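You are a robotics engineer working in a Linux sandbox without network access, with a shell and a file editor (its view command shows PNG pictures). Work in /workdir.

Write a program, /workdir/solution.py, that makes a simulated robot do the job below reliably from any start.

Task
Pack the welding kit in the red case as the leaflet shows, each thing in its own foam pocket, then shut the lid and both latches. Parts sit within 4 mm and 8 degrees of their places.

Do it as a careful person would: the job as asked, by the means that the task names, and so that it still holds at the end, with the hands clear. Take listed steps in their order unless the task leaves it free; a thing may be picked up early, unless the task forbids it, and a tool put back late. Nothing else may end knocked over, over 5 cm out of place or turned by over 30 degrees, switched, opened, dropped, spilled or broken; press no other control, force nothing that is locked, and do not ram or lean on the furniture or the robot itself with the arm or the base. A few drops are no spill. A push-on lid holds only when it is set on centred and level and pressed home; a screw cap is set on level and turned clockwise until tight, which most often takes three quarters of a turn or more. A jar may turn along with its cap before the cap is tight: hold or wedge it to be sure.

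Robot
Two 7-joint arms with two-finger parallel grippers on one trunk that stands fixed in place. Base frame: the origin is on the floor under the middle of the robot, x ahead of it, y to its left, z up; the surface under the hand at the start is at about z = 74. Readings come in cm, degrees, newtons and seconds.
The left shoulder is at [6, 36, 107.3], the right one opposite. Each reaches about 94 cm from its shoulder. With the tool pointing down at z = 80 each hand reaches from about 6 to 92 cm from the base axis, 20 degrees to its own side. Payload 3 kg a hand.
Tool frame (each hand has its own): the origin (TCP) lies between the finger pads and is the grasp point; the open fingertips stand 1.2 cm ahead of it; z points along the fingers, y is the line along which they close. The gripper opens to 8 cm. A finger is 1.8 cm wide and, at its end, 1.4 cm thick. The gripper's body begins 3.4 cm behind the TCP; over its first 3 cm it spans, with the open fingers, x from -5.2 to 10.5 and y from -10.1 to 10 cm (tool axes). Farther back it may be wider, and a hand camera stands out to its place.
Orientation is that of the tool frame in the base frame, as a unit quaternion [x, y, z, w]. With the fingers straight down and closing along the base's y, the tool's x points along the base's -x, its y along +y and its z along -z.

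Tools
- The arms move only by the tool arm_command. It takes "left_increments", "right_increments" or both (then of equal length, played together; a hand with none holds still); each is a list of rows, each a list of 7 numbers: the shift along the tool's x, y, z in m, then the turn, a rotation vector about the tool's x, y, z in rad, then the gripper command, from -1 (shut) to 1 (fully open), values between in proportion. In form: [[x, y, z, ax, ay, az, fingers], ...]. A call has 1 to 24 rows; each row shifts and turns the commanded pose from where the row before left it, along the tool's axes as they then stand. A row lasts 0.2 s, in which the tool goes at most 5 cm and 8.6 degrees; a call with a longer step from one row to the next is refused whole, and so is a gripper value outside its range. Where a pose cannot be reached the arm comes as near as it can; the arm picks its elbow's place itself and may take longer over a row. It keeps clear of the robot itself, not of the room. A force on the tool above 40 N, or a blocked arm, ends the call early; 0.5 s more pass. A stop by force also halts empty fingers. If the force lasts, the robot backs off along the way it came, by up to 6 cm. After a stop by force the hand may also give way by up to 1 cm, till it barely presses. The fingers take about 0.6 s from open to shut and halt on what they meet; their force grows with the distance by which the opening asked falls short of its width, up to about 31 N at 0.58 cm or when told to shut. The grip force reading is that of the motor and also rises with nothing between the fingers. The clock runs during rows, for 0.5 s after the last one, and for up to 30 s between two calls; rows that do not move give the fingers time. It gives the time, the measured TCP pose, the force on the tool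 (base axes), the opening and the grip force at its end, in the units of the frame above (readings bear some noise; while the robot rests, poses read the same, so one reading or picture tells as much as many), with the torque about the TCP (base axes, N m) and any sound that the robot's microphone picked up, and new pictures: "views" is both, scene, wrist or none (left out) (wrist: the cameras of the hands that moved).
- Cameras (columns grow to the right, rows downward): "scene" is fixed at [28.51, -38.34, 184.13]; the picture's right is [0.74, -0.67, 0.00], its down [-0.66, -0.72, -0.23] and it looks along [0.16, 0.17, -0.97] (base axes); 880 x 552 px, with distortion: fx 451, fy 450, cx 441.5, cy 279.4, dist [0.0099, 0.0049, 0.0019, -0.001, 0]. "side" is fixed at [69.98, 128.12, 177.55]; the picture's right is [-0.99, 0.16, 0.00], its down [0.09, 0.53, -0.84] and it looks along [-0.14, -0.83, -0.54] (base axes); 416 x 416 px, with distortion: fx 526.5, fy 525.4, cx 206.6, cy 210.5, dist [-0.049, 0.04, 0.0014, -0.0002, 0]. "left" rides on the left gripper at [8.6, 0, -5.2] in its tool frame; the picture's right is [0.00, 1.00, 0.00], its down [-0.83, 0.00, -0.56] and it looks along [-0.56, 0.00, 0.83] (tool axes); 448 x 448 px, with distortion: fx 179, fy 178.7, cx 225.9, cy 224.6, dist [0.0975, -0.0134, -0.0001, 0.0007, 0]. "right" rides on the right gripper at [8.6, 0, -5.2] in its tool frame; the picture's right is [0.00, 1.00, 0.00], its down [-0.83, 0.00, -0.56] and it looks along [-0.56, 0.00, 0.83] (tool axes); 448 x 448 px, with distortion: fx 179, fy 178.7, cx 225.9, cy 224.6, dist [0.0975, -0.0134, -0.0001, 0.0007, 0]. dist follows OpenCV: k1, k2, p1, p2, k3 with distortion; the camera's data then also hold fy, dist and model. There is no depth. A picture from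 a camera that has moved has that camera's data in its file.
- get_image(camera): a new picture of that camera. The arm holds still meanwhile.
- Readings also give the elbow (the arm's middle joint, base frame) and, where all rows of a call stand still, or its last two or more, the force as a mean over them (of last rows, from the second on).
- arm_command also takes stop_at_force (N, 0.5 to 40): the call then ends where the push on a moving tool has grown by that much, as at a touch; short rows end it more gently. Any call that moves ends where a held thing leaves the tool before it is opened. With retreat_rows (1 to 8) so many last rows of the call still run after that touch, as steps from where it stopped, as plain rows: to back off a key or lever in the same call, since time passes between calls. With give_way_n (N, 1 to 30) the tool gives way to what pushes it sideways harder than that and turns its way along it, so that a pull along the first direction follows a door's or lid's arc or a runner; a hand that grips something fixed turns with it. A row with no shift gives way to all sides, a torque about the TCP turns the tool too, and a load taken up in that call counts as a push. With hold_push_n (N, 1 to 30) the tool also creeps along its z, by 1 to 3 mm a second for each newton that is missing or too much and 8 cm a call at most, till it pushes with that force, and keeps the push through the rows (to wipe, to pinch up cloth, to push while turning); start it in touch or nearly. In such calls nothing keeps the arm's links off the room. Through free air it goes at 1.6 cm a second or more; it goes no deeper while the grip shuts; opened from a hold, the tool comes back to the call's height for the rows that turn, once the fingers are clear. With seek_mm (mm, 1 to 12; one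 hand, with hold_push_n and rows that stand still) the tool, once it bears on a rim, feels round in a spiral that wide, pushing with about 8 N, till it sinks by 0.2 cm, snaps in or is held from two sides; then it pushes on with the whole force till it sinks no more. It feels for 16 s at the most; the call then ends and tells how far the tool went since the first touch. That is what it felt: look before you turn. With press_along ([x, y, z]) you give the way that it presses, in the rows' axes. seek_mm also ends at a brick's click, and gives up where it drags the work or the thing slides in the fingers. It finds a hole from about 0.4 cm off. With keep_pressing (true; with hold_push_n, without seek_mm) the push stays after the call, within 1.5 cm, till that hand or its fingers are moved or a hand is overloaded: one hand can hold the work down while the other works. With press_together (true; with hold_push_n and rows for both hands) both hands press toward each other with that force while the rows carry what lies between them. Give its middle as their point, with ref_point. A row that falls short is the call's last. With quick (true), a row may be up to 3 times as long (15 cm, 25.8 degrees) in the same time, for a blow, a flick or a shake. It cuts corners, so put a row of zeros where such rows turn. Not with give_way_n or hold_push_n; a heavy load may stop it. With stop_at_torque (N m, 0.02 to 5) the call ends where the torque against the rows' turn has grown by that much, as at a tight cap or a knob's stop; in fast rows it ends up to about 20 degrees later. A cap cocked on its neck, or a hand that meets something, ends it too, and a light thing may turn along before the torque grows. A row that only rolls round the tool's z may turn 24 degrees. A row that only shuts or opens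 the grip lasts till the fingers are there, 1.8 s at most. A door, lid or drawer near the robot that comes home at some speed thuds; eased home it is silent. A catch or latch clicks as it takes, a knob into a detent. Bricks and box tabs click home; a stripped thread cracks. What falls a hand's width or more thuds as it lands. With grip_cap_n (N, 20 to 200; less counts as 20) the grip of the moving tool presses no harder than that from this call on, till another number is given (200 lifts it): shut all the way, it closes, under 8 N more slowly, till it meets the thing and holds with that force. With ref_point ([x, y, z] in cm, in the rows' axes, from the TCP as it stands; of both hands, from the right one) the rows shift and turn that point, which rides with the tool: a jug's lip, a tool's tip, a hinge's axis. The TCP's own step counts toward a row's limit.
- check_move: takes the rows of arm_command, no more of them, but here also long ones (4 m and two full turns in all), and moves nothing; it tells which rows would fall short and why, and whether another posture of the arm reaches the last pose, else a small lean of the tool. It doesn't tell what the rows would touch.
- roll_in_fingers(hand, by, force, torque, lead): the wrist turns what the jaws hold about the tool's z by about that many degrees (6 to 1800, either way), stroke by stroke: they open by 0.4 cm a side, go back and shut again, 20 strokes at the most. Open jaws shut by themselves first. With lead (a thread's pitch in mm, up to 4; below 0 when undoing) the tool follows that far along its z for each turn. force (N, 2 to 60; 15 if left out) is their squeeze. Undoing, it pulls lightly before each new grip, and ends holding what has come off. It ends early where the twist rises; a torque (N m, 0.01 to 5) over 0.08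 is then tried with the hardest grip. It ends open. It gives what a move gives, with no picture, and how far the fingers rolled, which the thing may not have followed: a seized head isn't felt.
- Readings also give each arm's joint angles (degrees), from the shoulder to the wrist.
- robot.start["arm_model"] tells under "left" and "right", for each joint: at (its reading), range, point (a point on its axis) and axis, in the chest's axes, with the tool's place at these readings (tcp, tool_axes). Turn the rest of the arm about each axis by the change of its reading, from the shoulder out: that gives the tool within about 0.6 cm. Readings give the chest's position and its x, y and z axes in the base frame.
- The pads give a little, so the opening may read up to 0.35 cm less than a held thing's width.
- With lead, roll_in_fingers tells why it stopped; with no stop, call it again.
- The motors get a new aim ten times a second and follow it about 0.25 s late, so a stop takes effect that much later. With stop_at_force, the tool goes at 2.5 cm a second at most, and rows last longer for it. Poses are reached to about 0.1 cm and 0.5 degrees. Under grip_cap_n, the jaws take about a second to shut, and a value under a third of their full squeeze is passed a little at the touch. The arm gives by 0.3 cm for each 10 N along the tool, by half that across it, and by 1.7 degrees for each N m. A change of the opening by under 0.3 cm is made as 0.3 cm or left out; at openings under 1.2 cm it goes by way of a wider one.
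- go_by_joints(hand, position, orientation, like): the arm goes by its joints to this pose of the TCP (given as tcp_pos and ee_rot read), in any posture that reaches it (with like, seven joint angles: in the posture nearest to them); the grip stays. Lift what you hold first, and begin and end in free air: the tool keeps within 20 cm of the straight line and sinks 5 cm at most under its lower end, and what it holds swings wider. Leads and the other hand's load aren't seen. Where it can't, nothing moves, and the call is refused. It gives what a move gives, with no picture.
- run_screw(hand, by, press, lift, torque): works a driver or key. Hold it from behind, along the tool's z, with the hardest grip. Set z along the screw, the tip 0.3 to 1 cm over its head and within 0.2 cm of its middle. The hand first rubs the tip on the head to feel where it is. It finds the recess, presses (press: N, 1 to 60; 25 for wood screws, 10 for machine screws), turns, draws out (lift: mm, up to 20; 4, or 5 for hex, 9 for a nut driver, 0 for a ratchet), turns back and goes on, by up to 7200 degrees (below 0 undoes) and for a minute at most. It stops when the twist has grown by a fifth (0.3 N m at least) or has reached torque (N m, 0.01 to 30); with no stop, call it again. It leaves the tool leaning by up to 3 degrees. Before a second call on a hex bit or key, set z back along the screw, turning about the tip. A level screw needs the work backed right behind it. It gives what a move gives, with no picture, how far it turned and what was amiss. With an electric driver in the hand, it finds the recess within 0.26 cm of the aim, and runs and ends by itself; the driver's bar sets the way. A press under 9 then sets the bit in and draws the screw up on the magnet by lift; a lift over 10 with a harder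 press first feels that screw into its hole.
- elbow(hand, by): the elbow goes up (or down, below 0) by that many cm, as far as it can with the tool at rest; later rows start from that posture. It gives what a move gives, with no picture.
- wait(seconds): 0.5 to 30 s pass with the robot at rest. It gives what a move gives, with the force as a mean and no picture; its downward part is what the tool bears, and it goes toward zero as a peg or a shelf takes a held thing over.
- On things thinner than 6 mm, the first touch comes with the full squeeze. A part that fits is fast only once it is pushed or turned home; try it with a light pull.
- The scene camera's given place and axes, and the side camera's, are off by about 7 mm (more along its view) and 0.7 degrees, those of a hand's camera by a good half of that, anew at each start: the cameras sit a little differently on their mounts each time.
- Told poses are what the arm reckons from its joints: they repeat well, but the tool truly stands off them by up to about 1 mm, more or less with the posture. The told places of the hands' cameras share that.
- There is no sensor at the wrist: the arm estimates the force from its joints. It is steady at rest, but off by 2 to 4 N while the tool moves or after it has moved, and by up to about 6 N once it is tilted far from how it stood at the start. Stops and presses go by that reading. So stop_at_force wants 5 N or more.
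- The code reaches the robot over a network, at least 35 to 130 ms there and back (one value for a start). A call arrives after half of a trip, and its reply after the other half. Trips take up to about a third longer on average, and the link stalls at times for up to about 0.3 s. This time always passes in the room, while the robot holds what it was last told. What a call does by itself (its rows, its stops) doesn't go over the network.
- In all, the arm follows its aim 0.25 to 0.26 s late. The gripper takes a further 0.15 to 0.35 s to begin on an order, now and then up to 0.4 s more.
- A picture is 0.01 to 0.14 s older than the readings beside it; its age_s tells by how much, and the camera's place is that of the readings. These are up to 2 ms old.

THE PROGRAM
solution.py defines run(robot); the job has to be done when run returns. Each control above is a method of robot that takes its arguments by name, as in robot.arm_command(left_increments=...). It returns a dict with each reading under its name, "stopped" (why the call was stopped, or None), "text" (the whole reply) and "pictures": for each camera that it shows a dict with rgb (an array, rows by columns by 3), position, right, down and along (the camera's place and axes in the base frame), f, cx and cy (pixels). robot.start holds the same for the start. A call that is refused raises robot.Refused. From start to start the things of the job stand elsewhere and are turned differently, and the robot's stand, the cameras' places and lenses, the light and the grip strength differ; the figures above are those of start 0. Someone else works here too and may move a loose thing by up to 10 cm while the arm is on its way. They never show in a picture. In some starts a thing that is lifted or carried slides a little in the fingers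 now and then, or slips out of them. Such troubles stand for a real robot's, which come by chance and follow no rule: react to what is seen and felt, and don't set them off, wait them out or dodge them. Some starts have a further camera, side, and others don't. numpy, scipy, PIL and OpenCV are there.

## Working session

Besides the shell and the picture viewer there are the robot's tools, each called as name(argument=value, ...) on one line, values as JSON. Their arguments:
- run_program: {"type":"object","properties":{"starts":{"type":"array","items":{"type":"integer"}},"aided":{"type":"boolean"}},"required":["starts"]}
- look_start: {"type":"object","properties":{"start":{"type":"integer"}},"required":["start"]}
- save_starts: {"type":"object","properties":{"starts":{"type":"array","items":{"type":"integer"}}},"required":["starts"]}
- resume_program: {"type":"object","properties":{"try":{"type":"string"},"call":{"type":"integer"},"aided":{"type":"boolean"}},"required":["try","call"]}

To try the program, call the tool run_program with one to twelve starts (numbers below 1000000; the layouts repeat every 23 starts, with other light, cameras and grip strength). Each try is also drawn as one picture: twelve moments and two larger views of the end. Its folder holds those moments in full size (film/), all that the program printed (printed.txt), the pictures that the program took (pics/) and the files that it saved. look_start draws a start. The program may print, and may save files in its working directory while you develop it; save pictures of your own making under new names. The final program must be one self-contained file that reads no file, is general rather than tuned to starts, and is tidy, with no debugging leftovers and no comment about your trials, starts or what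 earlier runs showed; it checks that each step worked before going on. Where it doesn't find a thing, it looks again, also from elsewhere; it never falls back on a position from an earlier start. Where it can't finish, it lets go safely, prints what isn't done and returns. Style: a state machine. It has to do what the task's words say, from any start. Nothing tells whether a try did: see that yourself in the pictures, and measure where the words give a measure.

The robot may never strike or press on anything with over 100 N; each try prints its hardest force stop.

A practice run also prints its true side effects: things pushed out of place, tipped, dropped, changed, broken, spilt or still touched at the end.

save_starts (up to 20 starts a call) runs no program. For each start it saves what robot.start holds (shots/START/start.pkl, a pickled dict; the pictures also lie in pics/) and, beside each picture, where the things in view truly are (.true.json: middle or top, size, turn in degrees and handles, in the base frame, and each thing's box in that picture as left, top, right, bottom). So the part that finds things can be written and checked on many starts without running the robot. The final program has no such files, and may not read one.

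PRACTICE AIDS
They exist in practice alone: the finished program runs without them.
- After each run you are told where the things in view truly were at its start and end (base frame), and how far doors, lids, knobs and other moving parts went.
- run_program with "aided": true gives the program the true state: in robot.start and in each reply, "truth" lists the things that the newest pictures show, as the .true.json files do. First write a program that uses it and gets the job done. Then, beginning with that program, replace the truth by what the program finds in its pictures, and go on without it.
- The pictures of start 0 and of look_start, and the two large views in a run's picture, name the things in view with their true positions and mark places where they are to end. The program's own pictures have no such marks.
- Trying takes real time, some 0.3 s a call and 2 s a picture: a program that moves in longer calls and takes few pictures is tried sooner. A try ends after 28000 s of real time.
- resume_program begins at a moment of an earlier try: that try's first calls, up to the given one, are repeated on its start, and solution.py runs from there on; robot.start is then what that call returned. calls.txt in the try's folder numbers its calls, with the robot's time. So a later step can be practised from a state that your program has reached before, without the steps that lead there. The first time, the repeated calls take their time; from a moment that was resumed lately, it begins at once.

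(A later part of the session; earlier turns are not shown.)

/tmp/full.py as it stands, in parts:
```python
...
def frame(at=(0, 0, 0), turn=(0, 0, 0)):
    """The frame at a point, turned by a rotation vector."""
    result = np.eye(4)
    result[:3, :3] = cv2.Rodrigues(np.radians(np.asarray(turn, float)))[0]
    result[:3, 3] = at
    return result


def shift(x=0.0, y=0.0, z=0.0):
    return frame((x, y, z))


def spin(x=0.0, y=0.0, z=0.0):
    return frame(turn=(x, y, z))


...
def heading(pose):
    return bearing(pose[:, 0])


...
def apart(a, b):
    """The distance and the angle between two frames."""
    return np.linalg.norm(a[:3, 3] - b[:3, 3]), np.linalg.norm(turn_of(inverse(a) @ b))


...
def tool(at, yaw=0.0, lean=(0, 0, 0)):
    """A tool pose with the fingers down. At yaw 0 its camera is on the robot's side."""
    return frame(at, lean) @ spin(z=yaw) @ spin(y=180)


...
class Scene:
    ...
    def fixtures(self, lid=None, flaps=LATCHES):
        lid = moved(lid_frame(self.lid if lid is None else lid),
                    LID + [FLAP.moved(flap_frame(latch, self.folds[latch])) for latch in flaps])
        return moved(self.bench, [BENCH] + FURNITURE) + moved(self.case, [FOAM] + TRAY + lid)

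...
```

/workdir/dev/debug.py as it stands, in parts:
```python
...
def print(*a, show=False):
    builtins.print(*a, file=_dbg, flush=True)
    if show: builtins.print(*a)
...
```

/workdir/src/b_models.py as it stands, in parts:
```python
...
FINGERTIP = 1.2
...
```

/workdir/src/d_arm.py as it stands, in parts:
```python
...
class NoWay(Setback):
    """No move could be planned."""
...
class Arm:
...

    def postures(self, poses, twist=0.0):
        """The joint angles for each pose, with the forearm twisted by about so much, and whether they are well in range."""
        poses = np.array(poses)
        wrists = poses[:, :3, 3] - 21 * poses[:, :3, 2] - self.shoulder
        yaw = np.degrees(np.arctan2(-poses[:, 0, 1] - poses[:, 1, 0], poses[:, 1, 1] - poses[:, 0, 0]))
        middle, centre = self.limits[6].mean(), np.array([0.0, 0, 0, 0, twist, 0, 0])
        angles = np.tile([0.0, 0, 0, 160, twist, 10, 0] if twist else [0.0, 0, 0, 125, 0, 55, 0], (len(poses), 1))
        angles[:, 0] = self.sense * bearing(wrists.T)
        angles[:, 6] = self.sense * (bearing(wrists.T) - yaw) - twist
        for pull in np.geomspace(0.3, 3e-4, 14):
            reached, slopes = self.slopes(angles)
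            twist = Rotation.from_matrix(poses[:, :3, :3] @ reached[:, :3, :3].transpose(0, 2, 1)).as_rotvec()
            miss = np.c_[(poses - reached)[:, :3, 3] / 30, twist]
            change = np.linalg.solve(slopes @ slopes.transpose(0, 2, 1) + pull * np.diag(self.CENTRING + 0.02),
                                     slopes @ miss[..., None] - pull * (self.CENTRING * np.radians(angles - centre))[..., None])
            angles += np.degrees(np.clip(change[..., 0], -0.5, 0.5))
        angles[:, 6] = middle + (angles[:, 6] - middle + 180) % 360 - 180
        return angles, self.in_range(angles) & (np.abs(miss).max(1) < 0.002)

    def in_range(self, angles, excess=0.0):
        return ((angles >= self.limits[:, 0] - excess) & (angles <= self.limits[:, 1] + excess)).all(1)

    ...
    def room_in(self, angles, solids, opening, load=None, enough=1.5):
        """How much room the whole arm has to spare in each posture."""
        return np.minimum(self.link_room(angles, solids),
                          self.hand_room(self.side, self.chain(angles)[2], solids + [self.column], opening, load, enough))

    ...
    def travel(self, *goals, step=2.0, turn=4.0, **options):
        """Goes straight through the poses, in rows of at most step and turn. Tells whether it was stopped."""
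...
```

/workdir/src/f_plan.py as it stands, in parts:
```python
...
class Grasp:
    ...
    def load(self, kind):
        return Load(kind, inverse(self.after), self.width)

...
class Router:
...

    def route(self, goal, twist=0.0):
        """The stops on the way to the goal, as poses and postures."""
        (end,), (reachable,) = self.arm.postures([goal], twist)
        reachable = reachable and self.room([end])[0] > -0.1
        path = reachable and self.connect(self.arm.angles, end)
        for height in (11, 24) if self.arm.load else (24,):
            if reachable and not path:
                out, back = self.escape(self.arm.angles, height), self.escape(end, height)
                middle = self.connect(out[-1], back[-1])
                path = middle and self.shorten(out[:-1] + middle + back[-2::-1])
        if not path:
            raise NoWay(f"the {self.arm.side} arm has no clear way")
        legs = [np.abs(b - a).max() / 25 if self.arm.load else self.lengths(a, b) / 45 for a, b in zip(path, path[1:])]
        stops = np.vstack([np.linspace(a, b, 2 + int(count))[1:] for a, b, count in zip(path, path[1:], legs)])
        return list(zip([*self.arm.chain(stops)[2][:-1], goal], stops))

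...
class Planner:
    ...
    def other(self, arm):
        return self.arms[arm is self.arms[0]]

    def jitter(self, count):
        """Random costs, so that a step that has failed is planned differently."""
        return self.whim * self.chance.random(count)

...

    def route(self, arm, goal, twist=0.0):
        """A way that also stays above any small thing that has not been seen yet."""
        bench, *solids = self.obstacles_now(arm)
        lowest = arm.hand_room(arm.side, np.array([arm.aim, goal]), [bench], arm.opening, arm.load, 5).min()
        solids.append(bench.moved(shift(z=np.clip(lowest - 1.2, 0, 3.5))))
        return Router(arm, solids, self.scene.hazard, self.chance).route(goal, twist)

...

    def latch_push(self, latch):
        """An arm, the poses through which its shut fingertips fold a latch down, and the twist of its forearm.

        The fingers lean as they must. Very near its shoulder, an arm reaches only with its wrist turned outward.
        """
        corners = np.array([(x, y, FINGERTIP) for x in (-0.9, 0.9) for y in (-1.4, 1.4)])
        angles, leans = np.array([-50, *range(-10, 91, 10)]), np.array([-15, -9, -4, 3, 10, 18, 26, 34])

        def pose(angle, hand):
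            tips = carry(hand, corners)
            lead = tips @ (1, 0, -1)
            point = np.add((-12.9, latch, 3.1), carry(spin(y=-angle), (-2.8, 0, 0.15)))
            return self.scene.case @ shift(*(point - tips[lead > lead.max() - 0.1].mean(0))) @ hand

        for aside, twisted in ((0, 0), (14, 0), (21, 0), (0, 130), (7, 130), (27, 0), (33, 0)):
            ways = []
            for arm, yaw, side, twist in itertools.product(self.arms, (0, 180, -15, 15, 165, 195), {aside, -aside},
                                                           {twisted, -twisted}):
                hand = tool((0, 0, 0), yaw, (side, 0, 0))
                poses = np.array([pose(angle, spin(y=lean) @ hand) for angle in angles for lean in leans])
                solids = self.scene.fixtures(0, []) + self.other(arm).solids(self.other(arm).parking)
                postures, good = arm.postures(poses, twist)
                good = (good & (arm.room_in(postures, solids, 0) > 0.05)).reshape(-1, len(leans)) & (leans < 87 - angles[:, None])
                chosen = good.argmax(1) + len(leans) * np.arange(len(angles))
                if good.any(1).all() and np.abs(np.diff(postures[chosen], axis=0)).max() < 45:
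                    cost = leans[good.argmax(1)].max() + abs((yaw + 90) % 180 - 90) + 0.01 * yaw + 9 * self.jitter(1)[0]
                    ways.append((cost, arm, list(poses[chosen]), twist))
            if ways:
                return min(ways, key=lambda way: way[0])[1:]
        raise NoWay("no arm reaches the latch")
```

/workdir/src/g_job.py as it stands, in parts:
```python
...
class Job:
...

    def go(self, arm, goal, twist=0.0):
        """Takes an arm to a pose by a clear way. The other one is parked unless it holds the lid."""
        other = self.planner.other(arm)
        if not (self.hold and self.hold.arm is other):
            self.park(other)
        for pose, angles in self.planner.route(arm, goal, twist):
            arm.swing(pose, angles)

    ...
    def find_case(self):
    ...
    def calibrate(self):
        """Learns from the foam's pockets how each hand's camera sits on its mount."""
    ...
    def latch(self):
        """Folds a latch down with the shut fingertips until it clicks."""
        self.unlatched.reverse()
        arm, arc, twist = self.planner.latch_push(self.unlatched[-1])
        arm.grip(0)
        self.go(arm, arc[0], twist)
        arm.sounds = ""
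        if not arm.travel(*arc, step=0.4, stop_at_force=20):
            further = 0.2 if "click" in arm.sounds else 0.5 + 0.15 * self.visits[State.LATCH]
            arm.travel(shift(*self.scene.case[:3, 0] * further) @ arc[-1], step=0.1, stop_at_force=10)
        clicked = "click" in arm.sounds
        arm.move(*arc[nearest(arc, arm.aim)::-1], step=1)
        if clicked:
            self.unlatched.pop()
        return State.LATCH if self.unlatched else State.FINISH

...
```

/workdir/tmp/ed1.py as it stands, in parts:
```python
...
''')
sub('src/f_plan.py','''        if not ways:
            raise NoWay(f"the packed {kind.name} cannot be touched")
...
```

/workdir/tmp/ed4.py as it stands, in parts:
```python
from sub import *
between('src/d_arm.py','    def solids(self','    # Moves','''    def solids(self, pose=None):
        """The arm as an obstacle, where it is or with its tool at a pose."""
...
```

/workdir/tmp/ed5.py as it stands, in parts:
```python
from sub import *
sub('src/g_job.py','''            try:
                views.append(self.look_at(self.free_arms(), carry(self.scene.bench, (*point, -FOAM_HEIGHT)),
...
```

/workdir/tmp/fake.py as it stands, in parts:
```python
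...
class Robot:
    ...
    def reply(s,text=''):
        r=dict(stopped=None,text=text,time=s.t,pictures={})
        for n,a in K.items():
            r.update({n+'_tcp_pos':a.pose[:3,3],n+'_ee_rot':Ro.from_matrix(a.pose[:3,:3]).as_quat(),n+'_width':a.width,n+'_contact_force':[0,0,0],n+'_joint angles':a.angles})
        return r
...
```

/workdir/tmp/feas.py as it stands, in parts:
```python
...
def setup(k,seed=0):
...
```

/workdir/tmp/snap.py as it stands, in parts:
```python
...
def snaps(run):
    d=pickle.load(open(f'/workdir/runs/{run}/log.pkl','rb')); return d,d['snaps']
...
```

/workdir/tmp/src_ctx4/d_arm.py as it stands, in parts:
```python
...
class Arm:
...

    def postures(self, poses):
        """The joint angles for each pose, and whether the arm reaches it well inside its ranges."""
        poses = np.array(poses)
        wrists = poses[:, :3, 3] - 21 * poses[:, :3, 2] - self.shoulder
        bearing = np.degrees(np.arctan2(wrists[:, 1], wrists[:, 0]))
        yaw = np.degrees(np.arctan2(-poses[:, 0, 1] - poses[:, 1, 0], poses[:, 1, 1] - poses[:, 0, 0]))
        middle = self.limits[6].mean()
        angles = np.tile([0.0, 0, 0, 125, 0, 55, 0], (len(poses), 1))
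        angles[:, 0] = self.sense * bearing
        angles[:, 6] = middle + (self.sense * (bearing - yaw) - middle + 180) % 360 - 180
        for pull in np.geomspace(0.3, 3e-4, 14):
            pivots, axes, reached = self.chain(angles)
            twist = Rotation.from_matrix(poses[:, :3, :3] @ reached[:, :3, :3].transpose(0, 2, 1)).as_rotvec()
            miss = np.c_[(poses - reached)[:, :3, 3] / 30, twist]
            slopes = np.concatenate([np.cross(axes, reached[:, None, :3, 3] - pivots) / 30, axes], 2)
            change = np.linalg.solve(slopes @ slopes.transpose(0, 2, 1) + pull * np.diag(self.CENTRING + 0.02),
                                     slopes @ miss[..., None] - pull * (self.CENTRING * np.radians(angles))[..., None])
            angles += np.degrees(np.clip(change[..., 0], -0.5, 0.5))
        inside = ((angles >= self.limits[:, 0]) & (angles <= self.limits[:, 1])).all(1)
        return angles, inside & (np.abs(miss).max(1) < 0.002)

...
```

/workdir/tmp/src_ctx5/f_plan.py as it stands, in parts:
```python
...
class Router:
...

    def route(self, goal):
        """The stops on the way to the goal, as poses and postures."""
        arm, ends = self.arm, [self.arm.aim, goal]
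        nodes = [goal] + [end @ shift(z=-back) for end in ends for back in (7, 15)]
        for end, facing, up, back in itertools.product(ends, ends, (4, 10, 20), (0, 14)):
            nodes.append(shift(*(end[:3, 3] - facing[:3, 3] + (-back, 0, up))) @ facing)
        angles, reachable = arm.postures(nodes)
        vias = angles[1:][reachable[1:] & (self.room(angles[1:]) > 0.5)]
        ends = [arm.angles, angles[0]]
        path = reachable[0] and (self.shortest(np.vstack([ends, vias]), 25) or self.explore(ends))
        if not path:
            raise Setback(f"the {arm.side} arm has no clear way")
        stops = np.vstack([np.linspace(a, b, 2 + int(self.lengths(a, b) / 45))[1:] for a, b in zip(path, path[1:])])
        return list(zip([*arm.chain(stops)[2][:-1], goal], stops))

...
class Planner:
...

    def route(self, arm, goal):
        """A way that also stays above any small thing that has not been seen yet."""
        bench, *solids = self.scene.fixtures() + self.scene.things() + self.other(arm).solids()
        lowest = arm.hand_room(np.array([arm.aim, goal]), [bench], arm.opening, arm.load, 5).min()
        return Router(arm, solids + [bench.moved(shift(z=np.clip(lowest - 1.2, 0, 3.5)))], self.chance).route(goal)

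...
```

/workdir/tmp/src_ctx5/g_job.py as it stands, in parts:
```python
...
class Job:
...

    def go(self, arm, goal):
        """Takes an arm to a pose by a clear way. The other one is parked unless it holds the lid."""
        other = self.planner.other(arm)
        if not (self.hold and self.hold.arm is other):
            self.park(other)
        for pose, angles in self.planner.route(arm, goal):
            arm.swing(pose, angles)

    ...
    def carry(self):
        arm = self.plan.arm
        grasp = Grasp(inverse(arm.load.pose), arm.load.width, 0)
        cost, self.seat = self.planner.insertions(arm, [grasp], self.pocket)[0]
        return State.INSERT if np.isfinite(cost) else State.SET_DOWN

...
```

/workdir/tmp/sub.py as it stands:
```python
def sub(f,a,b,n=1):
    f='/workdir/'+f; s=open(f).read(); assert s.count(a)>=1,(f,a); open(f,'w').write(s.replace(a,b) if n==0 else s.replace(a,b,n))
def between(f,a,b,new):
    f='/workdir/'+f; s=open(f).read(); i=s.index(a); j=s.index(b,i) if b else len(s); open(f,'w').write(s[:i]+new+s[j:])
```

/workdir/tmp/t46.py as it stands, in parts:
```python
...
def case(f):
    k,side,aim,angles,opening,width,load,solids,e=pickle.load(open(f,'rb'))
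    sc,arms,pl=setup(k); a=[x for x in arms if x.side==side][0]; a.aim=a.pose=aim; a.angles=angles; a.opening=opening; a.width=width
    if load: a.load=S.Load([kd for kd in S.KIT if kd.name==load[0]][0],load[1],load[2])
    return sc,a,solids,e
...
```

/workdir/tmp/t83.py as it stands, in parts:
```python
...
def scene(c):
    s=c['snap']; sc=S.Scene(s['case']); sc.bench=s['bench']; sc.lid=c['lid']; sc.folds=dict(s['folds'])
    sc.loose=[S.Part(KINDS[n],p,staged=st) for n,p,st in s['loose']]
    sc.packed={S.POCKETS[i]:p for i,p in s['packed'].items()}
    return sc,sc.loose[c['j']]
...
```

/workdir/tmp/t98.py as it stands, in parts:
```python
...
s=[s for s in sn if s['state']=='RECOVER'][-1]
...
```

```bash
cd /workdir && cat dev/debug.py; ls dev; cat dev/k3.py | head -60; cat build.sh; ls runs | tail -30
```

```text
# ---- development only: notes and logs
import pickle, time, os
np.set_printoptions(suppress=True, precision=2, linewidth=170)
LOG = dict(log=[], notes=[])
import builtins
_dbg = open('debug.txt', 'w')
def print(*a, show=False):
    builtins.print(*a, file=_dbg, flush=True)
    if show: builtins.print(*a)
_look = Arm.look
def _logged_look(self):
    v = _look(self); r = self.reply
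    pic = {k: x for k, x in r['pictures'][self.side].items()}
    LOG['log'].append(dict(side=self.side, pic=pic, tool=self.pose, width=self.width, truth=r.get('truth'), time=r['time'], load=self.load and (self.load.kind.name, self.load.pose.copy())))
    return v
Arm.look = _logged_look
def _delta(a, b):
    return f"d{(a[:3,3]-b[:3,3])} r{Rotation.from_matrix(a[:3,:3]@b[:3,:3].T).as_rotvec(degrees=True).round(1)}"
def snapshot(job, **more):
    s = job.scene; h = job.hold
    LOG.setdefault('snaps', []).append(dict(case=s.case.copy(), bench=s.bench.copy(), lid=s.lid, folds=dict(s.folds), n=len(LOG['log']), call=CALLS[0],
        loose=[(p.kind.name, p.pose.copy(), p.staged) for p in s.loose], packed={POCKETS.index(k): v.copy() for k, v in s.packed.items()},
        hold=h and (h.arm.side, h.latch, h.tilts, h.low), arms=[(a.pose.copy(), a.angles.copy(), a.width) for a in job.arms], **more))
def note(job, what, *a):
    t = max(arm.reply['time'] for arm in job.arms); n = len(LOG['log']) - 1
    if isinstance(what, State):
        extra = ''
        if what in (State.INSPECT, State.PICK, State.PULL):
            p = job.plan; g = p.part.pose @ p.grasp.before
            extra = f"{p.part.kind.name} {carry(inverse(job.scene.bench),p.part.pose[:3,3])[:2].round(1)} {p.arm.side} yaw{np.degrees(np.arctan2(-g[0,1]-g[1,0],g[1,1]-g[0,0])):.0f} slant{slant(g):.0f} skew{apart(p.grasp.before,p.grasp.after)[1]:.0f} open{p.opening:.1f} lid{job.scene.lid} {'direct' if p.direct else ''} {'' if p.pull is None else p.pull}"
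        if what is State.CHOOSE and job.scene and len(job.scene.loose) != getattr(job, '_n', 0) - 1:
            extra = ' '.join(f"{p.kind.name.replace(' ','')[:9]}{tuple(carry(inverse(job.scene.bench),p.pose[:3,3])[:2].round().astype(int).tolist())+((round(heading(p.pose)),) if p.kind.repeat else ())}".replace(' ','') for p in job.scene.loose)
        if what is State.CHOOSE: job._n = len(job.scene.loose)
        if what in (State.CHOOSE, State.SEARCH, State.RECOVER, State.TRACE) and job.scene: snapshot(job, state=what.name, lost=job.lost and (job.lost.kind.name, job.lost.pose))
        print(f"[{t:.0f}s cpu{time.process_time():.0f} call{CALLS[0]}] {what.name} {extra}")
    elif a and isinstance(a[0], Fit):
        f = a[0]; ref = a[1]
        if what == 'load': text = _delta(inverse(a[3]) @ f.pose, inverse(a[3]) @ ref)
        else: text = _delta(f.pose, ref)
        print(f"   #{n} {what} {f.agreement:.2f} n{f.count} {text}" + (f" z{f.pose[2,3]:.2f} t{np.degrees(np.arccos(np.clip(f.pose[2,2],-1,1))):.0f}" if what != 'load' else ''))
        LOG['notes'].append((n, what, f.pose, a[2].name if len(a) > 2 else None, job.scene and job.scene.case.copy()))
    elif a and isinstance(a[0], Arm):
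        print(f"   {what} {_delta(a[0].pose, a[1])} F{a[0].force} w{a[0].width} q{a[0].angles.round()} {a[2:]}")
    else:
        print('  ', what, *a)
_follow = Scene.follow_case
def _logged_follow(self, view, solids=()):
    before = self.case; found = _follow(self, view, solids); note(JOB[0], "case", found or Fit(before), before); return found
Scene.follow_case = _logged_follow
JOB = []
CALLS = [0]
class Counting:
    def __init__(s, r): s.r = r
    def __getattr__(s, k):
        f = getattr(s.r, k)
        if k in ('start', 'Refused'): return f
        def call(**kw):
            CALLS[0] += 1; out = f(**kw)
            heard = [l for l in out['text'].split('\n') if 'heard' in l]
            if heard or out.get('stopped'): print(f"      call{CALLS[0]} {k}", heard, out.get('stopped'))
            return out
        return call
def script(job): job.run()
def run(robot):
    job = Job(Counting(robot)); JOB[:] = [job]
    try: script(job)
    finally:
        LOG.update(case=job.scene and job.scene.bench, mounts={a.side: a.mount for a in job.arms}, cameras={a.side: a.camera for a in job.arms})
        print('mounts', [(a.mount[:3,3], turn_of(a.mount)) for a in job.arms])
        pickle.dump(LOG, open('log.pkl', 'wb'))
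debug.py
drop.py
e1.py
e2.py
e3.py
e4.py
e5.py
j1.py
j2.py
k1.py
k10.py
k11.py
k2.py
k3.py
k4.py
k5.py
k6.py
k7.py
k8.py
k9.py
xlib.py

def script(s):
    s.find_case(); s.calibrate(); R, L = s.arms; sc = s.scene
    DEPTH = [-16.5]
    LidHold.pose = lambda h, case, angle: case @ tool(carry(lid_frame(angle), (DEPTH[0], h.latch, 2.4))) @ spin(y=np.interp(angle, (h.low, LID_OPEN), h.tilts))
    def cycle(hold, squeeze, depth, back=True):
        DEPTH[0] = depth; arm = hold.arm; print('CYCLE', arm.side, hold.latch, hold.tilts, hold.low, squeeze, depth)
        s.update_case(s.look_at([arm], carry(sc.case, (-3, hold.latch / 2, 0)), 18))
        pinch = hold.pose(sc.case, LID_OPEN); arm.grip(5.5); s.go(arm, pinch @ shift(z=-4)); arm.move(pinch, stop_at_force=10)
        arm.grip(0, squeeze); s.hold = hold; arm.look(); f0 = arm.force.copy()
        for a in (6,):
            s.swing_lid(a); print('  ', a, 'F', arm.force - f0, 'w', arm.width, 'T', arm.reply[arm.side + '_ft_torque'])
        arm.look(); print('   pic', len(LOG['log']) - 1)
        for a in (4, 2, 1, 0, -1):
            st = arm.travel(hold.pose(sc.case, a), step=.2); print('  ', a, 'F', arm.force - f0, st, arm.width)
            if arm.force[2] - f0[2] > 8: break
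        arm.look()
        s.leave_lid(); sc.lid = 0
    hold = s.planner.lid_holds((0,))[0]; cycle(hold, 20, -16.5, False); arm = hold.arm; arm.look()
    for latch, arm in zip(LATCHES, (R, L)):
        other = s.planner.other(arm); hinge = np.array((-12.9, latch, 3.1))
        def at(angle, extra=0, tilt=-15):
            p = hinge + carry(spin(y=-angle), (-3.5, 0, 0.15 - extra))
            return sc.case @ tool(p) @ spin(y=tilt) @ shift(0.9, 0, -FINGERTIP)
        print('LATCH', arm.side, arm.postures([at(a) for a in (0, 45, 90)]))
        if not arm.postures([at(a) for a in (0, 45, 90)])[1].all(): arm = other
        arm.grip(0); s.go(arm, shift(z=5) @ at(0)); arm.look(); arm.move(at(-10)); f0 = arm.force.copy()
        for a, e in ((0, 0), (15, 0), (30, 0), (45, 0), (60, 0), (70, 0), (80, 0), (90, 0), (90, .3), (90, .6), (90, .9)):
            st = arm.travel(at(a, e), step=.2); print('  ', a, e, 'F', arm.force - f0, st, 'tip', carry(inverse(sc.case) @ arm.pose, (-.9, 0, 1.2)))
            if a in (30, 60, 80) or e == .6: arm.look()
            if np.linalg.norm(arm.force - f0) > 25: break
        arm.move(shift(x=-2) @ arm.aim); arm.move(shift(z=8) @ arm.aim); arm.grip(8); arm.look(); print('   pic', len(LOG['log']) - 1)
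    for y in (-11, 11):
        for yaw in (0, 90, 180):
            try: s.look_at([R, L], carry(sc.case, (-13, y, 2)), 14, facing=tool((0, 0, 0), yaw), oblique=40); print('   pic', len(LOG['log']) - 1)
            except Setback as e: print(e)
#!/bin/bash
cd /workdir && cat src/[a-g]_*.py "$@" > solution.py
029_start59
029_start61
029_start66
029_start68
029_start69
029_start75
029_start76
029_start82
029_start83
029_start86
029_start88
030_start20
031_start66
032_start0
032_start14
032_start15
032_start8
033_start8
034_start116
034_start117
034_start118
034_start119
034_start120
034_start123
034_start124
034_start125
034_start131
034_start133
034_start135
034_start136
```

```bash
cd /workdir/tmp && cat > e1.py <<'EOF'
from sub import *
sub('src/d_arm.py','''    def postures(self, poses, twist=0.0):
        """The joint angles for each pose, with the forearm twisted by about so much, and whether they are well in range."""''','''    def postures(self, poses):
        """The joint angles for each pose, and whether they are well in range."""''')
sub('src/d_arm.py','''        middle, centre = self.limits[6].mean(), np.array([0.0, 0, 0, 0, twist, 0, 0])
        angles = np.tile([0.0, 0, 0, 160, twist, 10, 0] if twist else [0.0, 0, 0, 125, 0, 55, 0], (len(poses), 1))
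''','''        middle, angles = self.limits[6].mean(), np.tile([0.0, 0, 0, 125, 0, 55, 0], (len(poses), 1))
''')
sub('src/d_arm.py','''- yaw) - twist''','''- yaw)''')
sub('src/d_arm.py','np.radians(angles - centre)','np.radians(angles)')
sub('src/f_plan.py','def route(self, goal, twist=0.0):','def route(self, goal):')
sub('src/f_plan.py','self.arm.postures([goal], twist)','self.arm.postures([goal])')
sub('src/f_plan.py','def route(self, arm, goal, twist=0.0):','def route(self, arm, goal):')
sub('src/f_plan.py','.route(goal, twist)','.route(goal)')
sub('src/g_job.py','def go(self, arm, goal, twist=0.0):','def go(self, arm, goal):')
sub('src/g_job.py','self.planner.route(arm, goal, twist)','self.planner.route(arm, goal)')
sub('src/g_job.py','arm, arc, twist = ','arm, arc = ')
sub('src/g_job.py','self.go(arm, arc[0], twist)','self.go(arm, arc[0])')
between('src/f_plan.py','    def latch_push(self, latch):',None,'''    def latch_push(self, latch):
        """An arm and the poses through which its shut fingertips fold a latch down.

        The fingers lean back as they must and, where the latch is too near the shoulder, also to one side.
        """
        corners = np.array([(x, y, FINGERTIP) for x in (-0.9, 0.9) for y in (-1.4, 1.4)])
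        angles, leans = np.array([-50, *range(-10, 91, 10)]), np.array([-15, -9, -4, 3, 10, 18, 26, 34])

        def pose(angle, hand):
            tips = carry(hand, corners)
            lead = tips @ (1, 0, -1)
            point = np.add((-12.9, latch, 3.1), carry(spin(y=-angle), (-2.8, 0, 0.15)))
            return self.scene.case @ shift(*(point - tips[lead > lead.max() - 0.1].mean(0))) @ hand

        for asides in ((0, 0), (14, 14), (21, 21), (27, 27), (33, 30), (40, 33)):
            ways = []
            for arm, yaw, way in itertools.product(self.arms, (0, 180, -8, 8, 172, 188, -15, 15, 165, 195), (1, -1)):
                hands = [tool((0, 0, 0), yaw, (way * aside, 0, 0)) for aside in np.interp(angles, (40, 90), asides)]
                poses = np.array([pose(angle, spin(y=lean) @ hand) for angle, hand in zip(angles, hands) for lean in leans])
                solids = self.scene.fixtures(0, []) + self.other(arm).solids(self.other(arm).parking)
                postures, good = arm.postures(poses)
                good = (good & (arm.room_in(postures, solids, 0) > 0.05)).reshape(-1, len(leans)) & (leans < 87 - angles[:, None])
                chosen = good.argmax(1) + len(leans) * np.arange(len(angles))
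                if good.any(1).all() and np.abs(np.diff(postures[chosen], axis=0)).max() < 45:
                    cost = leans[good.argmax(1)].max() + abs((yaw + 90) % 180 - 90) + 0.01 * yaw + 9 * self.jitter(1)[0]
                    ways.append((cost, arm, list(poses[chosen])))
            if ways:
                return min(ways, key=lambda way: way[0])[1:]
        raise NoWay("no arm reaches the latch")
''')
EOF
python e1.py; cd ..; ./build.sh dev/debug.py; cd tmp; cat feas.py | head -40; cat > t101.py <<'EOF'
from why import *
import time, pickle
LY=pickle.load(open('layouts.pkl','rb'))
seen=set()
for k in range(23):
    sc,arms,pl=setup(k,0); key=tuple(sc.case[:2,3].round())
    if key in seen: continue
    seen.add(key)
    if hash(k)%2!=int(sys.argv[1]) and len(sys.argv)>1 and sys.argv[1] in '01': continue
    sc.loose=[]; sc.lid=0; out=[]; t=time.time()
    for a in arms: a.pose=a.aim=a.parking; a.angles=a.postures([a.parking])[0][0]
    for l in S.LATCHES:
        try:
            a,arc=pl.latch_push(l); q=a.postures(arc)[0]
            so=sc.fixtures(0,[])+pl.other(a).solids(pl.other(a).parking)
            out.append(f"{a.side[0]} yaw{S.heading(arc[0])-180:.0f} slant{min(map(S.slant,arc)):.0f}-{max(map(S.slant,arc)):.0f} step{np.abs(np.diff(q,axis=0)).max():.0f} j4 {q[:,3].min():.0f}-{q[:,3].max():.0f} room{a.room_in(q,so,0).min():.2f}")
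            a.opening=a.width=0; out.append(str(len(pl.route(a,arc[0]))))
        except S.NoWay as e: out.append(str(e))
    print(k,sc.case[:2,3].round(),' | '.join(out),f'{time.time()-t:.0f}s',flush=True)
EOF
python t101.py 0 > o0.txt & python t101.py 1 > o1.txt; wait; cat o0.txt o1.txt
```

```text
import sys; sys.path.insert(0,'/workdir/tmp')
from show import *
import time
np.set_printoptions(suppress=True,precision=1)
L=pickle.load(open('/workdir/tmp/layouts.pkl','rb'))
KEYS={1:(18.3,-32.2,65),2:(20.7,-17,-76),3:(19.6,-26.6,-73),4:(18.8,-25,-73),5:(18.3,-25,-81),6:(28,-15,-146),8:(21,-32,11),9:(21.8,-16.3,-25),11:(19,-14,-89),12:(19,-8,10),13:(20,-28,0),16:(18,-30,-54),17:(24,-28,-10),18:(22,-22,16),19:(19,-34,28),20:(13.4,-26.3,-90),22:(24,-32,8)}
class R: pass
def kind_of(n):
    for k in S.KIT:
        if k.name in n: return k
def setup(k,seed=0):
    r=R(); r.start=pickle.load(open(f'/workdir/shots/{k}/start.pkl','rb')); arms=[S.Arm(r,'right'),S.Arm(r,'left')]
    c=L[k]['case']; sc=S.Scene(S.frame((c[0,3],c[1,3],76.18),(0,0,S.heading(c))))
    for t in L[k]['things']:
        kd=kind_of(t['name'])
        if kd is not S.KEY: sc.loose.append(S.Part(kd,S.frame((*t['centre'][:2],74),(0,0,t['yaw']))))
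    rng=np.random.default_rng(k+seed)
    while True:
        u,v,y=KEYS[k] if k in KEYS and not seed else (rng.uniform(15,32),rng.uniform(-22,10),rng.uniform(-180,180))
        p=sc.case@S.frame((u,v,-2.18),(0,0,y))
        if k in KEYS and not seed or S.distance(sc.fixtures()[1:]+sc.things(),S.carry(p,S.KEY.shell)).min()>1.5: break
    sc.loose.append(S.Part(S.KEY,p))
    return sc,arms,S.Planner(sc,arms)
def yaw(p): return np.degrees(np.arctan2(-p[0,1]-p[1,0],p[1,1]-p[0,0]))*-1
if __name__=='__main__':
  for k in map(int,sys.argv[1:]):
    sc,arms,pl=setup(k); t0=time.time()
    out=[f"L{k} "+' '.join(f"{h.arm.side[0]}{h.latch:.0f}/{h.low}" for h in pl.lid_holds())]
    for pocket in S.POCKETS:
        ps=[p for p in sc.loose if p.kind is pocket.kind]
        if not ps: continue
        for p in ps:
            t=time.time(); pk=pl.pick(p,pocket)
            if pk: break
        uv=S.carry(S.inverse(sc.case),p.pose[:3,3])
        nm=''.join(w[:3] for w in p.kind.name.split()[:2])
        if pk is None: out.append(f"!!{nm}({uv[0]:.0f},{uv[1]:.0f},{S.heading(p.pose):.0f})")
        elif not pk.direct:
            g=pk.grasp; sk=S.apart(g.before,g.after)[1]
            out.append(f"{nm}({uv[0]:.0f},{uv[1]:.0f}){pk.arm.side[0]}"+('L' if pk.hold else '')+f"t{S.slant(g.after):.0f}"+(f's{sk:.0f}' if sk>1 else '')+(f' PULL{pk.pull[:2]}' if pk.pull is not None else ''))
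0 [ 47. -19.] l yaw-0 slant3-15 step23 j4 85-90 room0.07 | 3 | l yaw-0 slant15-15 step4 j4 134-138 room1.04 | 3 3s
2 [ 56. -19.] l yaw-0 slant15-15 step2 j4 78-83 room1.04 | 3 | l yaw-0 slant15-15 step3 j4 125-130 room1.04 | 3 2s
6 [57. -9.] l yaw-360 slant15-15 step2 j4 103-107 room1.04 | 3 | r yaw-360 slant15-15 step4 j4 134-138 room1.04 | 3 2s
14 [ 47. -10.] l yaw-360 slant15-15 step2 j4 110-114 room1.04 | 3 | r yaw-180 slant15-15 step6 j4 143-149 room1.10 | 3 2s
16 [ 51. -14.] l yaw-360 slant15-15 step2 j4 99-103 room1.04 | 3 | l yaw-360 slant15-15 step5 j4 137-142 room1.04 | 3 2s
18 [ 51. -24.] l yaw-0 slant9-15 step7 j4 69-74 room0.12 | 4 | l yaw-0 slant15-15 step3 j4 123-127 room1.04 | 3 2s
20 [ 41. -35.] r yaw-0 slant32-34 step14 j4 169-171 room0.07 | 2 | l yaw-0 slant9-15 step10 j4 109-112 room0.18 | 3 8s
1 [ 57. -19.] l yaw-0 slant15-15 step2 j4 77-83 room1.04 | 3 | l yaw-0 slant15-15 step3 j4 125-130 room1.04 | 3 3s
3 [56. -9.] l yaw-0 slant15-15 step2 j4 103-107 room1.04 | 3 | r yaw-0 slant15-15 step5 j4 134-139 room1.04 | 3 2s
5 [47. -9.] l yaw-360 slant15-15 step2 j4 112-116 room1.04 | 3 | r yaw-180 slant15-15 step6 j4 142-147 room1.10 | 3 2s
7 [46. -9.] l yaw-359 slant15-15 step2 j4 112-115 room1.04 | 3 | r yaw-179 slant15-15 step6 j4 143-148 room1.10 | 3 2s
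9 [ 41. -14.] l yaw-172 slant9-15 step10 j4 109-111 room0.06 | 3 | r yaw-180 slant15-15 step8 j4 150-158 room1.10 | 3 2s
13 [ 47. -29.] r yaw-360 slant27-31 step16 j4 167-171 room0.18 | 2 | l yaw-360 slant15-15 step2 j4 118-121 room1.04 | 3 6s
15 [ 56. -10.] l yaw-0 slant15-15 step2 j4 103-107 room1.04 | 3 | r yaw-0 slant15-15 step5 j4 135-139 room1.04 | 3 2s
19 [ 51. -15.] l yaw-360 slant15-15 step2 j4 96-100 room1.04 | 3 | l yaw-360 slant15-15 step5 j4 136-141 room1.04 | 3 2s
```

```bash
cd /workdir/tmp && cat > t104.py <<'EOF'
from why import *
import time
k=int(sys.argv[1]); rng=np.random.default_rng(0)
for i in range(12):
    sc,arms,pl=setup(k,0); sc.loose=[]; sc.lid=0; t=time.time()
    d=rng.uniform(-1,1,3)*(0.9,0.9,2); sc.case=sc.case@S.frame((d[0],d[1],0),(0,0,d[2]))
    for a in arms: a.pose=a.aim=a.parking; a.angles=a.postures([a.parking])[0][0]
    try:
        a,arc=pl.latch_push(-11); q=a.postures(arc)[0]
        so=sc.fixtures(0,[])+pl.other(a).solids(pl.other(a).parking)
        out=f"{a.side[0]} yaw{S.heading(arc[0])-180:.0f} slant{min(map(S.slant,arc)):.0f}-{max(map(S.slant,arc)):.0f} step{np.abs(np.diff(q,axis=0)).max():.0f} j4 {q[:,3].min():.0f}-{q[:,3].max():.0f} room{a.room_in(q,so,0).min():.2f}"
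    except S.NoWay as e: out=str(e)
    print(k,sc.case[:2,3].round(1),d[2].round(1),out,f'{time.time()-t:.0f}s',flush=True)
EOF
python t104.py 20 > o0.txt & python t104.py 13 > o1.txt; wait; cat o0.txt o1.txt; grep -h "case " ../runs/034_start135/debug.txt | tail -3; python - <<'EOF'
from snap import *
d,sn=snaps('034_start135'); print(sn[0]['case'][:2,3], sn[-1]['case'][:2,3], S.heading(sn[-1]['case']))
EOF
```

```text
20 [ 41.7 -35. ] -1.8 no arm reaches the latch 8s
20 [ 40.5 -34. ] 1.7 r yaw-185 slant36-42 step11 j4 170-171 room0.29 8s
20 [ 41.6 -34.1] 0.2 r yaw-360 slant32-34 step14 j4 169-171 room0.07 6s
20 [ 42.2 -34. ] -2.0 no arm reaches the latch 7s
20 [ 42.1 -35.4] 0.9 r yaw-359 slant27-31 step24 j4 169-171 room0.17 5s
20 [ 40.8 -33.9] 0.2 no arm reaches the latch 7s
20 [ 41.1 -34.7] -1.9 no arm reaches the latch 7s
20 [ 40.7 -34.2] 0.6 no arm reaches the latch 7s
20 [ 41.6 -34.8] 2.0 r yaw-358 slant27-32 step26 j4 167-171 room0.10 5s
20 [ 42.3 -34.2] 0.6 r yaw-360 slant33-35 step22 j4 169-171 room0.07 6s
20 [ 41.8 -34.8] -1.5 no arm reaches the latch 7s
20 [ 41.8 -34.5] -0.8 r yaw-1 slant32-34 step14 j4 169-171 room0.07 6s
13 [ 47.4 -28.9] -1.8 r yaw-2 slant27-31 step28 j4 167-171 room0.18 5s
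13 [ 46.2 -27.9] 1.7 r yaw-358 slant27-31 step26 j4 167-171 room0.18 5s
13 [ 47.3 -28.1] 0.2 r yaw-360 slant27-31 step26 j4 167-171 room0.18 5s
13 [ 47.9 -27.9] -2.0 l yaw-2 slant21-26 step27 j4 71-78 room0.10 4s
13 [ 47.8 -29.3] 0.9 r yaw-359 slant27-31 step15 j4 165-171 room0.18 5s
13 [ 46.5 -27.9] 0.2 r yaw-360 slant27-31 step16 j4 168-171 room0.18 5s
13 [ 46.7 -28.6] -1.9 r yaw-2 slant27-31 step28 j4 168-171 room0.18 5s
13 [ 46.4 -28.2] 0.6 r yaw-359 slant27-31 step26 j4 167-171 room0.18 5s
13 [ 47.3 -28.7] 2.0 r yaw-358 slant27-31 step26 j4 166-171 room0.18 5s
13 [ 48.  -28.2] 0.6 l yaw-359 slant21-26 step17 j4 67-73 room0.10 4s
13 [ 47.4 -28.7] -1.5 r yaw-1 slant27-31 step16 j4 167-171 room0.18 5s
13 [ 47.5 -28.5] -0.8 r yaw-0 slant27-31 step26 j4 166-171 room0.18 5s
   #138 case 0.57 n1100 d[ 0.02 -0.01 -0.  ] r[0.  0.  0.1] z76.18 t0
   #141 case 0.56 n1103 d[-0.    0.04 -0.  ] r[ 0.   0.  -0.1] z76.18 t0
   #142 case 0.62 n719 d[-0.01  0.06  0.  ] r[-0.  -0.  -0.1] z76.18 t0
[ 41.5 -34.1] [ 41.5 -34.1] -0.11561137877225755
```

```bash
cd /workdir && cat > dev/k12.py <<'EOF'

def script(s):
    s.find_case(); s.calibrate(); R, L = s.arms; sc = s.scene
    s.go(R, tool((36, -45, 95)))
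    for x in np.arange(33, 22, -0.75):
        p = tool((x, -45, 95), 0, (20, 0, 0)); q = R.postures([p])[0][0]
        if q[3] > 176: break
        if q[3] < 168: R.travel(p); continue
        R.travel(p, step=.5); print('x', x, 'model', q.round(1), 'real', R.angles, 'off', np.round(apart(R.pose, p), 2), R.reply['stopped'], show=True)
    R.travel(tool((36, -45, 95)))
    for x in np.arange(33, 22, -0.75):
        p = tool((x, -45, 95), 0, (0, 0, 0)); q = R.postures([p])[0][0]
        if q[3] > 176: break
        if q[3] < 168: R.travel(p); continue
        R.travel(p, step=.5); print('x', x, 'model', q.round(1), 'real', R.angles, 'off', np.round(apart(R.pose, p), 2), R.reply['stopped'], show=True)
EOF
./build.sh dev/debug.py dev/k12.py
```

```text
(no output)
```

run_program(starts=[20], aided=true)

```text
start 20: the program ran to its end; ended at 90 s after 51 calls; force stops 0; side effects: none; picture: runs/035_start20/film.png
truly, at the start (base frame, cm): finished welder with tied flex middle [37.6, -69.6, 76.9], turned 180.0 degrees; small cup die middle [39.1, -9.3, 75.5], turned 16.0 degrees; small nose die middle [39.8, 11.0, 75.7], turned 77.0 degrees; medium cup die middle [62.6, -18.2, 75.6], turned 80.0 degrees; medium nose die middle [33.3, -4.0, 75.8], turned -79.0 degrees; large cup die middle [43.0, -0.8, 75.7], turned 146.0 degrees; large nose die middle [21.5, 4.3, 75.9], turned 72.0 degrees; die bolt middle [27.2, -11.1, 75.6], turned -123.0 degrees; die bolt middle [24.3, -36.0, 75.6], turned -66.0 degrees; die bolt middle [28.2, -1.3, 75.6], turned 139.0 degrees; white trial coupler middle [22.9, -15.1, 75.7], turned -114.0 degrees; white trial coupler middle [56.0, 0.7, 75.7], turned -25.0 degrees; blue stand foot middle [67.1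, -3.5, 75.1], turned -113.0 degrees; blue stand foot middle [62.5, -27.5, 75.1], turned -148.0 degrees; yellow tape measure middle [23.5, -50.1, 75.3], turned 8.0 degrees; pipe marker middle [66.5, -46.4, 74.7], turned -20.0 degrees
truly, at the end (base frame, cm): finished welder with tied flex middle [37.6, -69.6, 76.9], turned 180.0 degrees; small cup die middle [39.1, -9.3, 75.5], turned 16.0 degrees; small nose die middle [39.8, 11.0, 75.7], turned 77.0 degrees; medium cup die middle [62.6, -18.2, 75.6], turned 80.0 degrees; medium nose die middle [33.3, -4.0, 75.8], turned -79.0 degrees; large cup die middle [43.0, -0.8, 75.7], turned 146.0 degrees; large nose die middle [21.5, 4.3, 75.9], turned 72.0 degrees; die bolt middle [27.2, -11.1, 75.6], turned -123.0 degrees; die bolt middle [24.3, -36.0, 75.6], turned -66.0 degrees; die bolt middle [28.2, -1.3, 75.6], turned 139.0 degrees; white trial coupler middle [22.9, -15.1, 75.7], turned -114.0 degrees; white trial coupler middle [56.0, 0.7, 75.7], turned -25.0 degrees; blue stand foot middle [67.1, -3.5, 75.1], turned -113.0 degrees; blue stand foot middle [62.5, -27.5, 75.1], turned -148.0 degrees; yellow tape measure middle [23.5, -50.1, 75.3], turned 8.0 degrees; pipe marker middle [66.5, -46.4, 74.7], turned -20.0 degrees
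x 32.25 model [-26.4 -33.   -1.9 169.   20.2  55.5 -41.1] real [-14.4 -34.3 -16.  169.5  11.2  53.5 -34.2] off [0.03 0.26] None
x 31.5 model [-27.2 -34.6  -1.9 170.   19.8  56.2 -41.5] real [-15.2 -36.  -16.  170.6  10.5  54.2 -34.2] off [0.02 0.23] None
x 30.75 model [-28.1 -36.2  -1.9 171.   19.4  56.9 -41.8] real [-16.2 -37.7 -16.1 171.6   9.7  55.  -34.3] off [0.05 0.26] None
x 30.0 model [-28.9 -37.9  -1.9 172.   19.   57.7 -42.2] real [-17.1 -39.3 -16.2 172.5   8.9  55.8 -34.5] off [0.01 0.26] None
x 29.25 model [-29.9 -39.6  -1.9 173.   18.6  58.6 -42.6] real [-18.3 -41.2 -16.4 173.6   8.1  56.7 -34.6] off [0.05 0.23] None
x 28.5 model [-30.9 -41.3  -1.9 174.   18.1  59.6 -43.1] real [-37.  -41.5   5.1 173.8  23.1  61.1 -47.1] off [0.09 0.26] None
x 27.75 model [-31.9 -43.1  -1.9 174.9  17.6  60.6 -43.6] real [-51.2 -44.9  20.4 173.8  33.1  66.7 -55.8] off [0.08 0.3 ] None
x 27.0 model [-33.  -44.9  -1.9 175.9  17.2  61.7 -44.1] real [-62.  -50.   31.6 173.8  40.3  72.9 -62.7] off [0.06 0.26] None
x 33.0 model [-18.4 -38.5   0.  173.8  -0.   44.8 -18.4] real [-57.4 -50.6  47.8 171.   43.4  57.  -49.6] off [0.04 0.36] None
x 32.25 model [-18.9 -40.5   0.  174.9  -0.   45.6 -18.9] real [-56.4 -52.2  46.8 172.3  43.2  57.9 -49.8] off [0.07 0.36] None
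```

```bash
cd /workdir/tmp && cat > e1.py <<'EOF'
from sub import *
sub('src/d_arm.py','''    def postures(self, poses):
        """The joint angles for each pose, and whether they are well in range."""''','''    def postures(self, poses, excess=0.0):
        """The joint angles for each pose, and whether they are well in range, or at most so many degrees out."""''')
sub('src/d_arm.py','return angles, self.in_range(angles) & (','return angles, self.in_range(angles, excess) & (')
between('src/f_plan.py','    def latch_push(self, latch):',None,'''    def latch_push(self, latch):
        """An arm and the poses through which its shut fingertips fold a latch down.

        The fingers lean back as they must. Near its shoulder an arm also leans them aside and bends its elbow fully.
        """
        corners = np.array([(x, y, FINGERTIP) for x in (-0.9, 0.9) for y in (-1.4, 1.4)])
        angles, leans = np.array([-50, *range(-10, 91, 10)]), np.array([-15, -9, -4, 3, 10, 18, 26, 34])

        def pose(angle, hand):
            tips = carry(hand, corners)
            lead = tips @ (1, 0, -1)
            point = np.add((-12.9, latch, 3.1), carry(spin(y=-angle), (-2.8, 0, 0.15)))
            return self.scene.case @ shift(*(point - tips[lead > lead.max() - 0.1].mean(0))) @ hand

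        for aside, excess in ((0, 0), (14, 0), (21, 0), (27, 0), (27, 2.5), (27, 4), (21, 6)):
            ways = []
            for arm, yaw, side in itertools.product(self.arms, (0, 180, -15, 15, 165, 195), {aside, -aside}):
                hand = tool((0, 0, 0), yaw, (side, 0, 0))
                poses = np.array([pose(angle, spin(y=lean) @ hand) for angle in angles for lean in leans])
                solids = self.scene.fixtures(0, []) + self.other(arm).solids(self.other(arm).parking)
                postures, good = arm.postures(poses, excess * (np.arange(len(poses)) >= len(leans))[:, None])
                good = (good & (arm.room_in(postures, solids, 0) > 0.05)).reshape(-1, len(leans)) & (leans < 87 - angles[:, None])
                chosen = good.argmax(1) + len(leans) * np.arange(len(angles))
                if good.any(1).all() and np.abs(np.diff(postures[chosen], axis=0)).max() < 45:
                    cost = leans[good.argmax(1)].max() + abs((yaw + 90) % 180 - 90) + 0.01 * yaw + 9 * self.jitter(1)[0]
                    ways.append((cost, arm, list(poses[chosen])))
            if ways:
                return min(ways, key=lambda way: way[0])[1:]
        raise NoWay("no arm reaches the latch")
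''')
EOF
python e1.py; cd ..; ./build.sh dev/debug.py; cd tmp; python t104.py 20 > o0.txt & python t104.py 13 > o1.txt; wait; cat o0.txt o1.txt
```

```text
20 [ 41.7 -35. ] -1.8 r yaw-2 slant27-32 step27 j4 168-173 room0.18 3s
20 [ 40.5 -34. ] 1.7 r yaw-358 slant27-32 step24 j4 169-173 room0.17 3s
20 [ 41.6 -34.1] 0.2 r yaw-360 slant27-32 step40 j4 168-173 room0.18 3s
20 [ 42.2 -34. ] -2.0 r yaw-2 slant27-32 step27 j4 169-173 room0.18 3s
20 [ 42.1 -35.4] 0.9 r yaw-359 slant27-31 step24 j4 169-171 room0.17 3s
20 [ 40.8 -33.9] 0.2 r yaw-360 slant27-32 step25 j4 169-175 room0.18 4s
20 [ 41.1 -34.7] -1.9 r yaw-2 slant27-32 step25 j4 170-175 room0.18 4s
20 [ 40.7 -34.2] 0.6 r yaw-360 slant27-32 step24 j4 169-173 room0.18 3s
20 [ 41.6 -34.8] 2.0 r yaw-358 slant27-32 step26 j4 167-171 room0.10 3s
20 [ 42.3 -34.2] 0.6 r yaw-360 slant27-31 step25 j4 170-173 room0.18 3s
20 [ 41.8 -34.8] -1.5 r yaw-2 slant27-32 step27 j4 168-173 room0.18 3s
20 [ 41.8 -34.5] -0.8 r yaw-1 slant27-32 step25 j4 168-173 room0.18 3s
13 [ 47.4 -28.9] -1.8 r yaw-2 slant27-31 step28 j4 167-171 room0.18 3s
13 [ 46.2 -27.9] 1.7 r yaw-358 slant27-31 step26 j4 167-171 room0.18 2s
13 [ 47.3 -28.1] 0.2 r yaw-360 slant27-31 step26 j4 167-171 room0.18 2s
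13 [ 47.9 -27.9] -2.0 l yaw-2 slant21-26 step27 j4 71-78 room0.10 2s
13 [ 47.8 -29.3] 0.9 r yaw-359 slant27-31 step15 j4 165-171 room0.18 2s
13 [ 46.5 -27.9] 0.2 r yaw-360 slant27-31 step16 j4 168-171 room0.18 3s
13 [ 46.7 -28.6] -1.9 r yaw-2 slant27-31 step28 j4 168-171 room0.18 3s
13 [ 46.4 -28.2] 0.6 r yaw-359 slant27-31 step26 j4 167-171 room0.18 3s
13 [ 47.3 -28.7] 2.0 r yaw-358 slant27-31 step26 j4 166-171 room0.18 2s
13 [ 48.  -28.2] 0.6 l yaw-359 slant21-26 step17 j4 67-73 room0.10 2s
13 [ 47.4 -28.7] -1.5 r yaw-1 slant27-31 step16 j4 167-171 room0.18 3s
13 [ 47.5 -28.5] -0.8 r yaw-0 slant27-31 step26 j4 166-171 room0.18 3s
```

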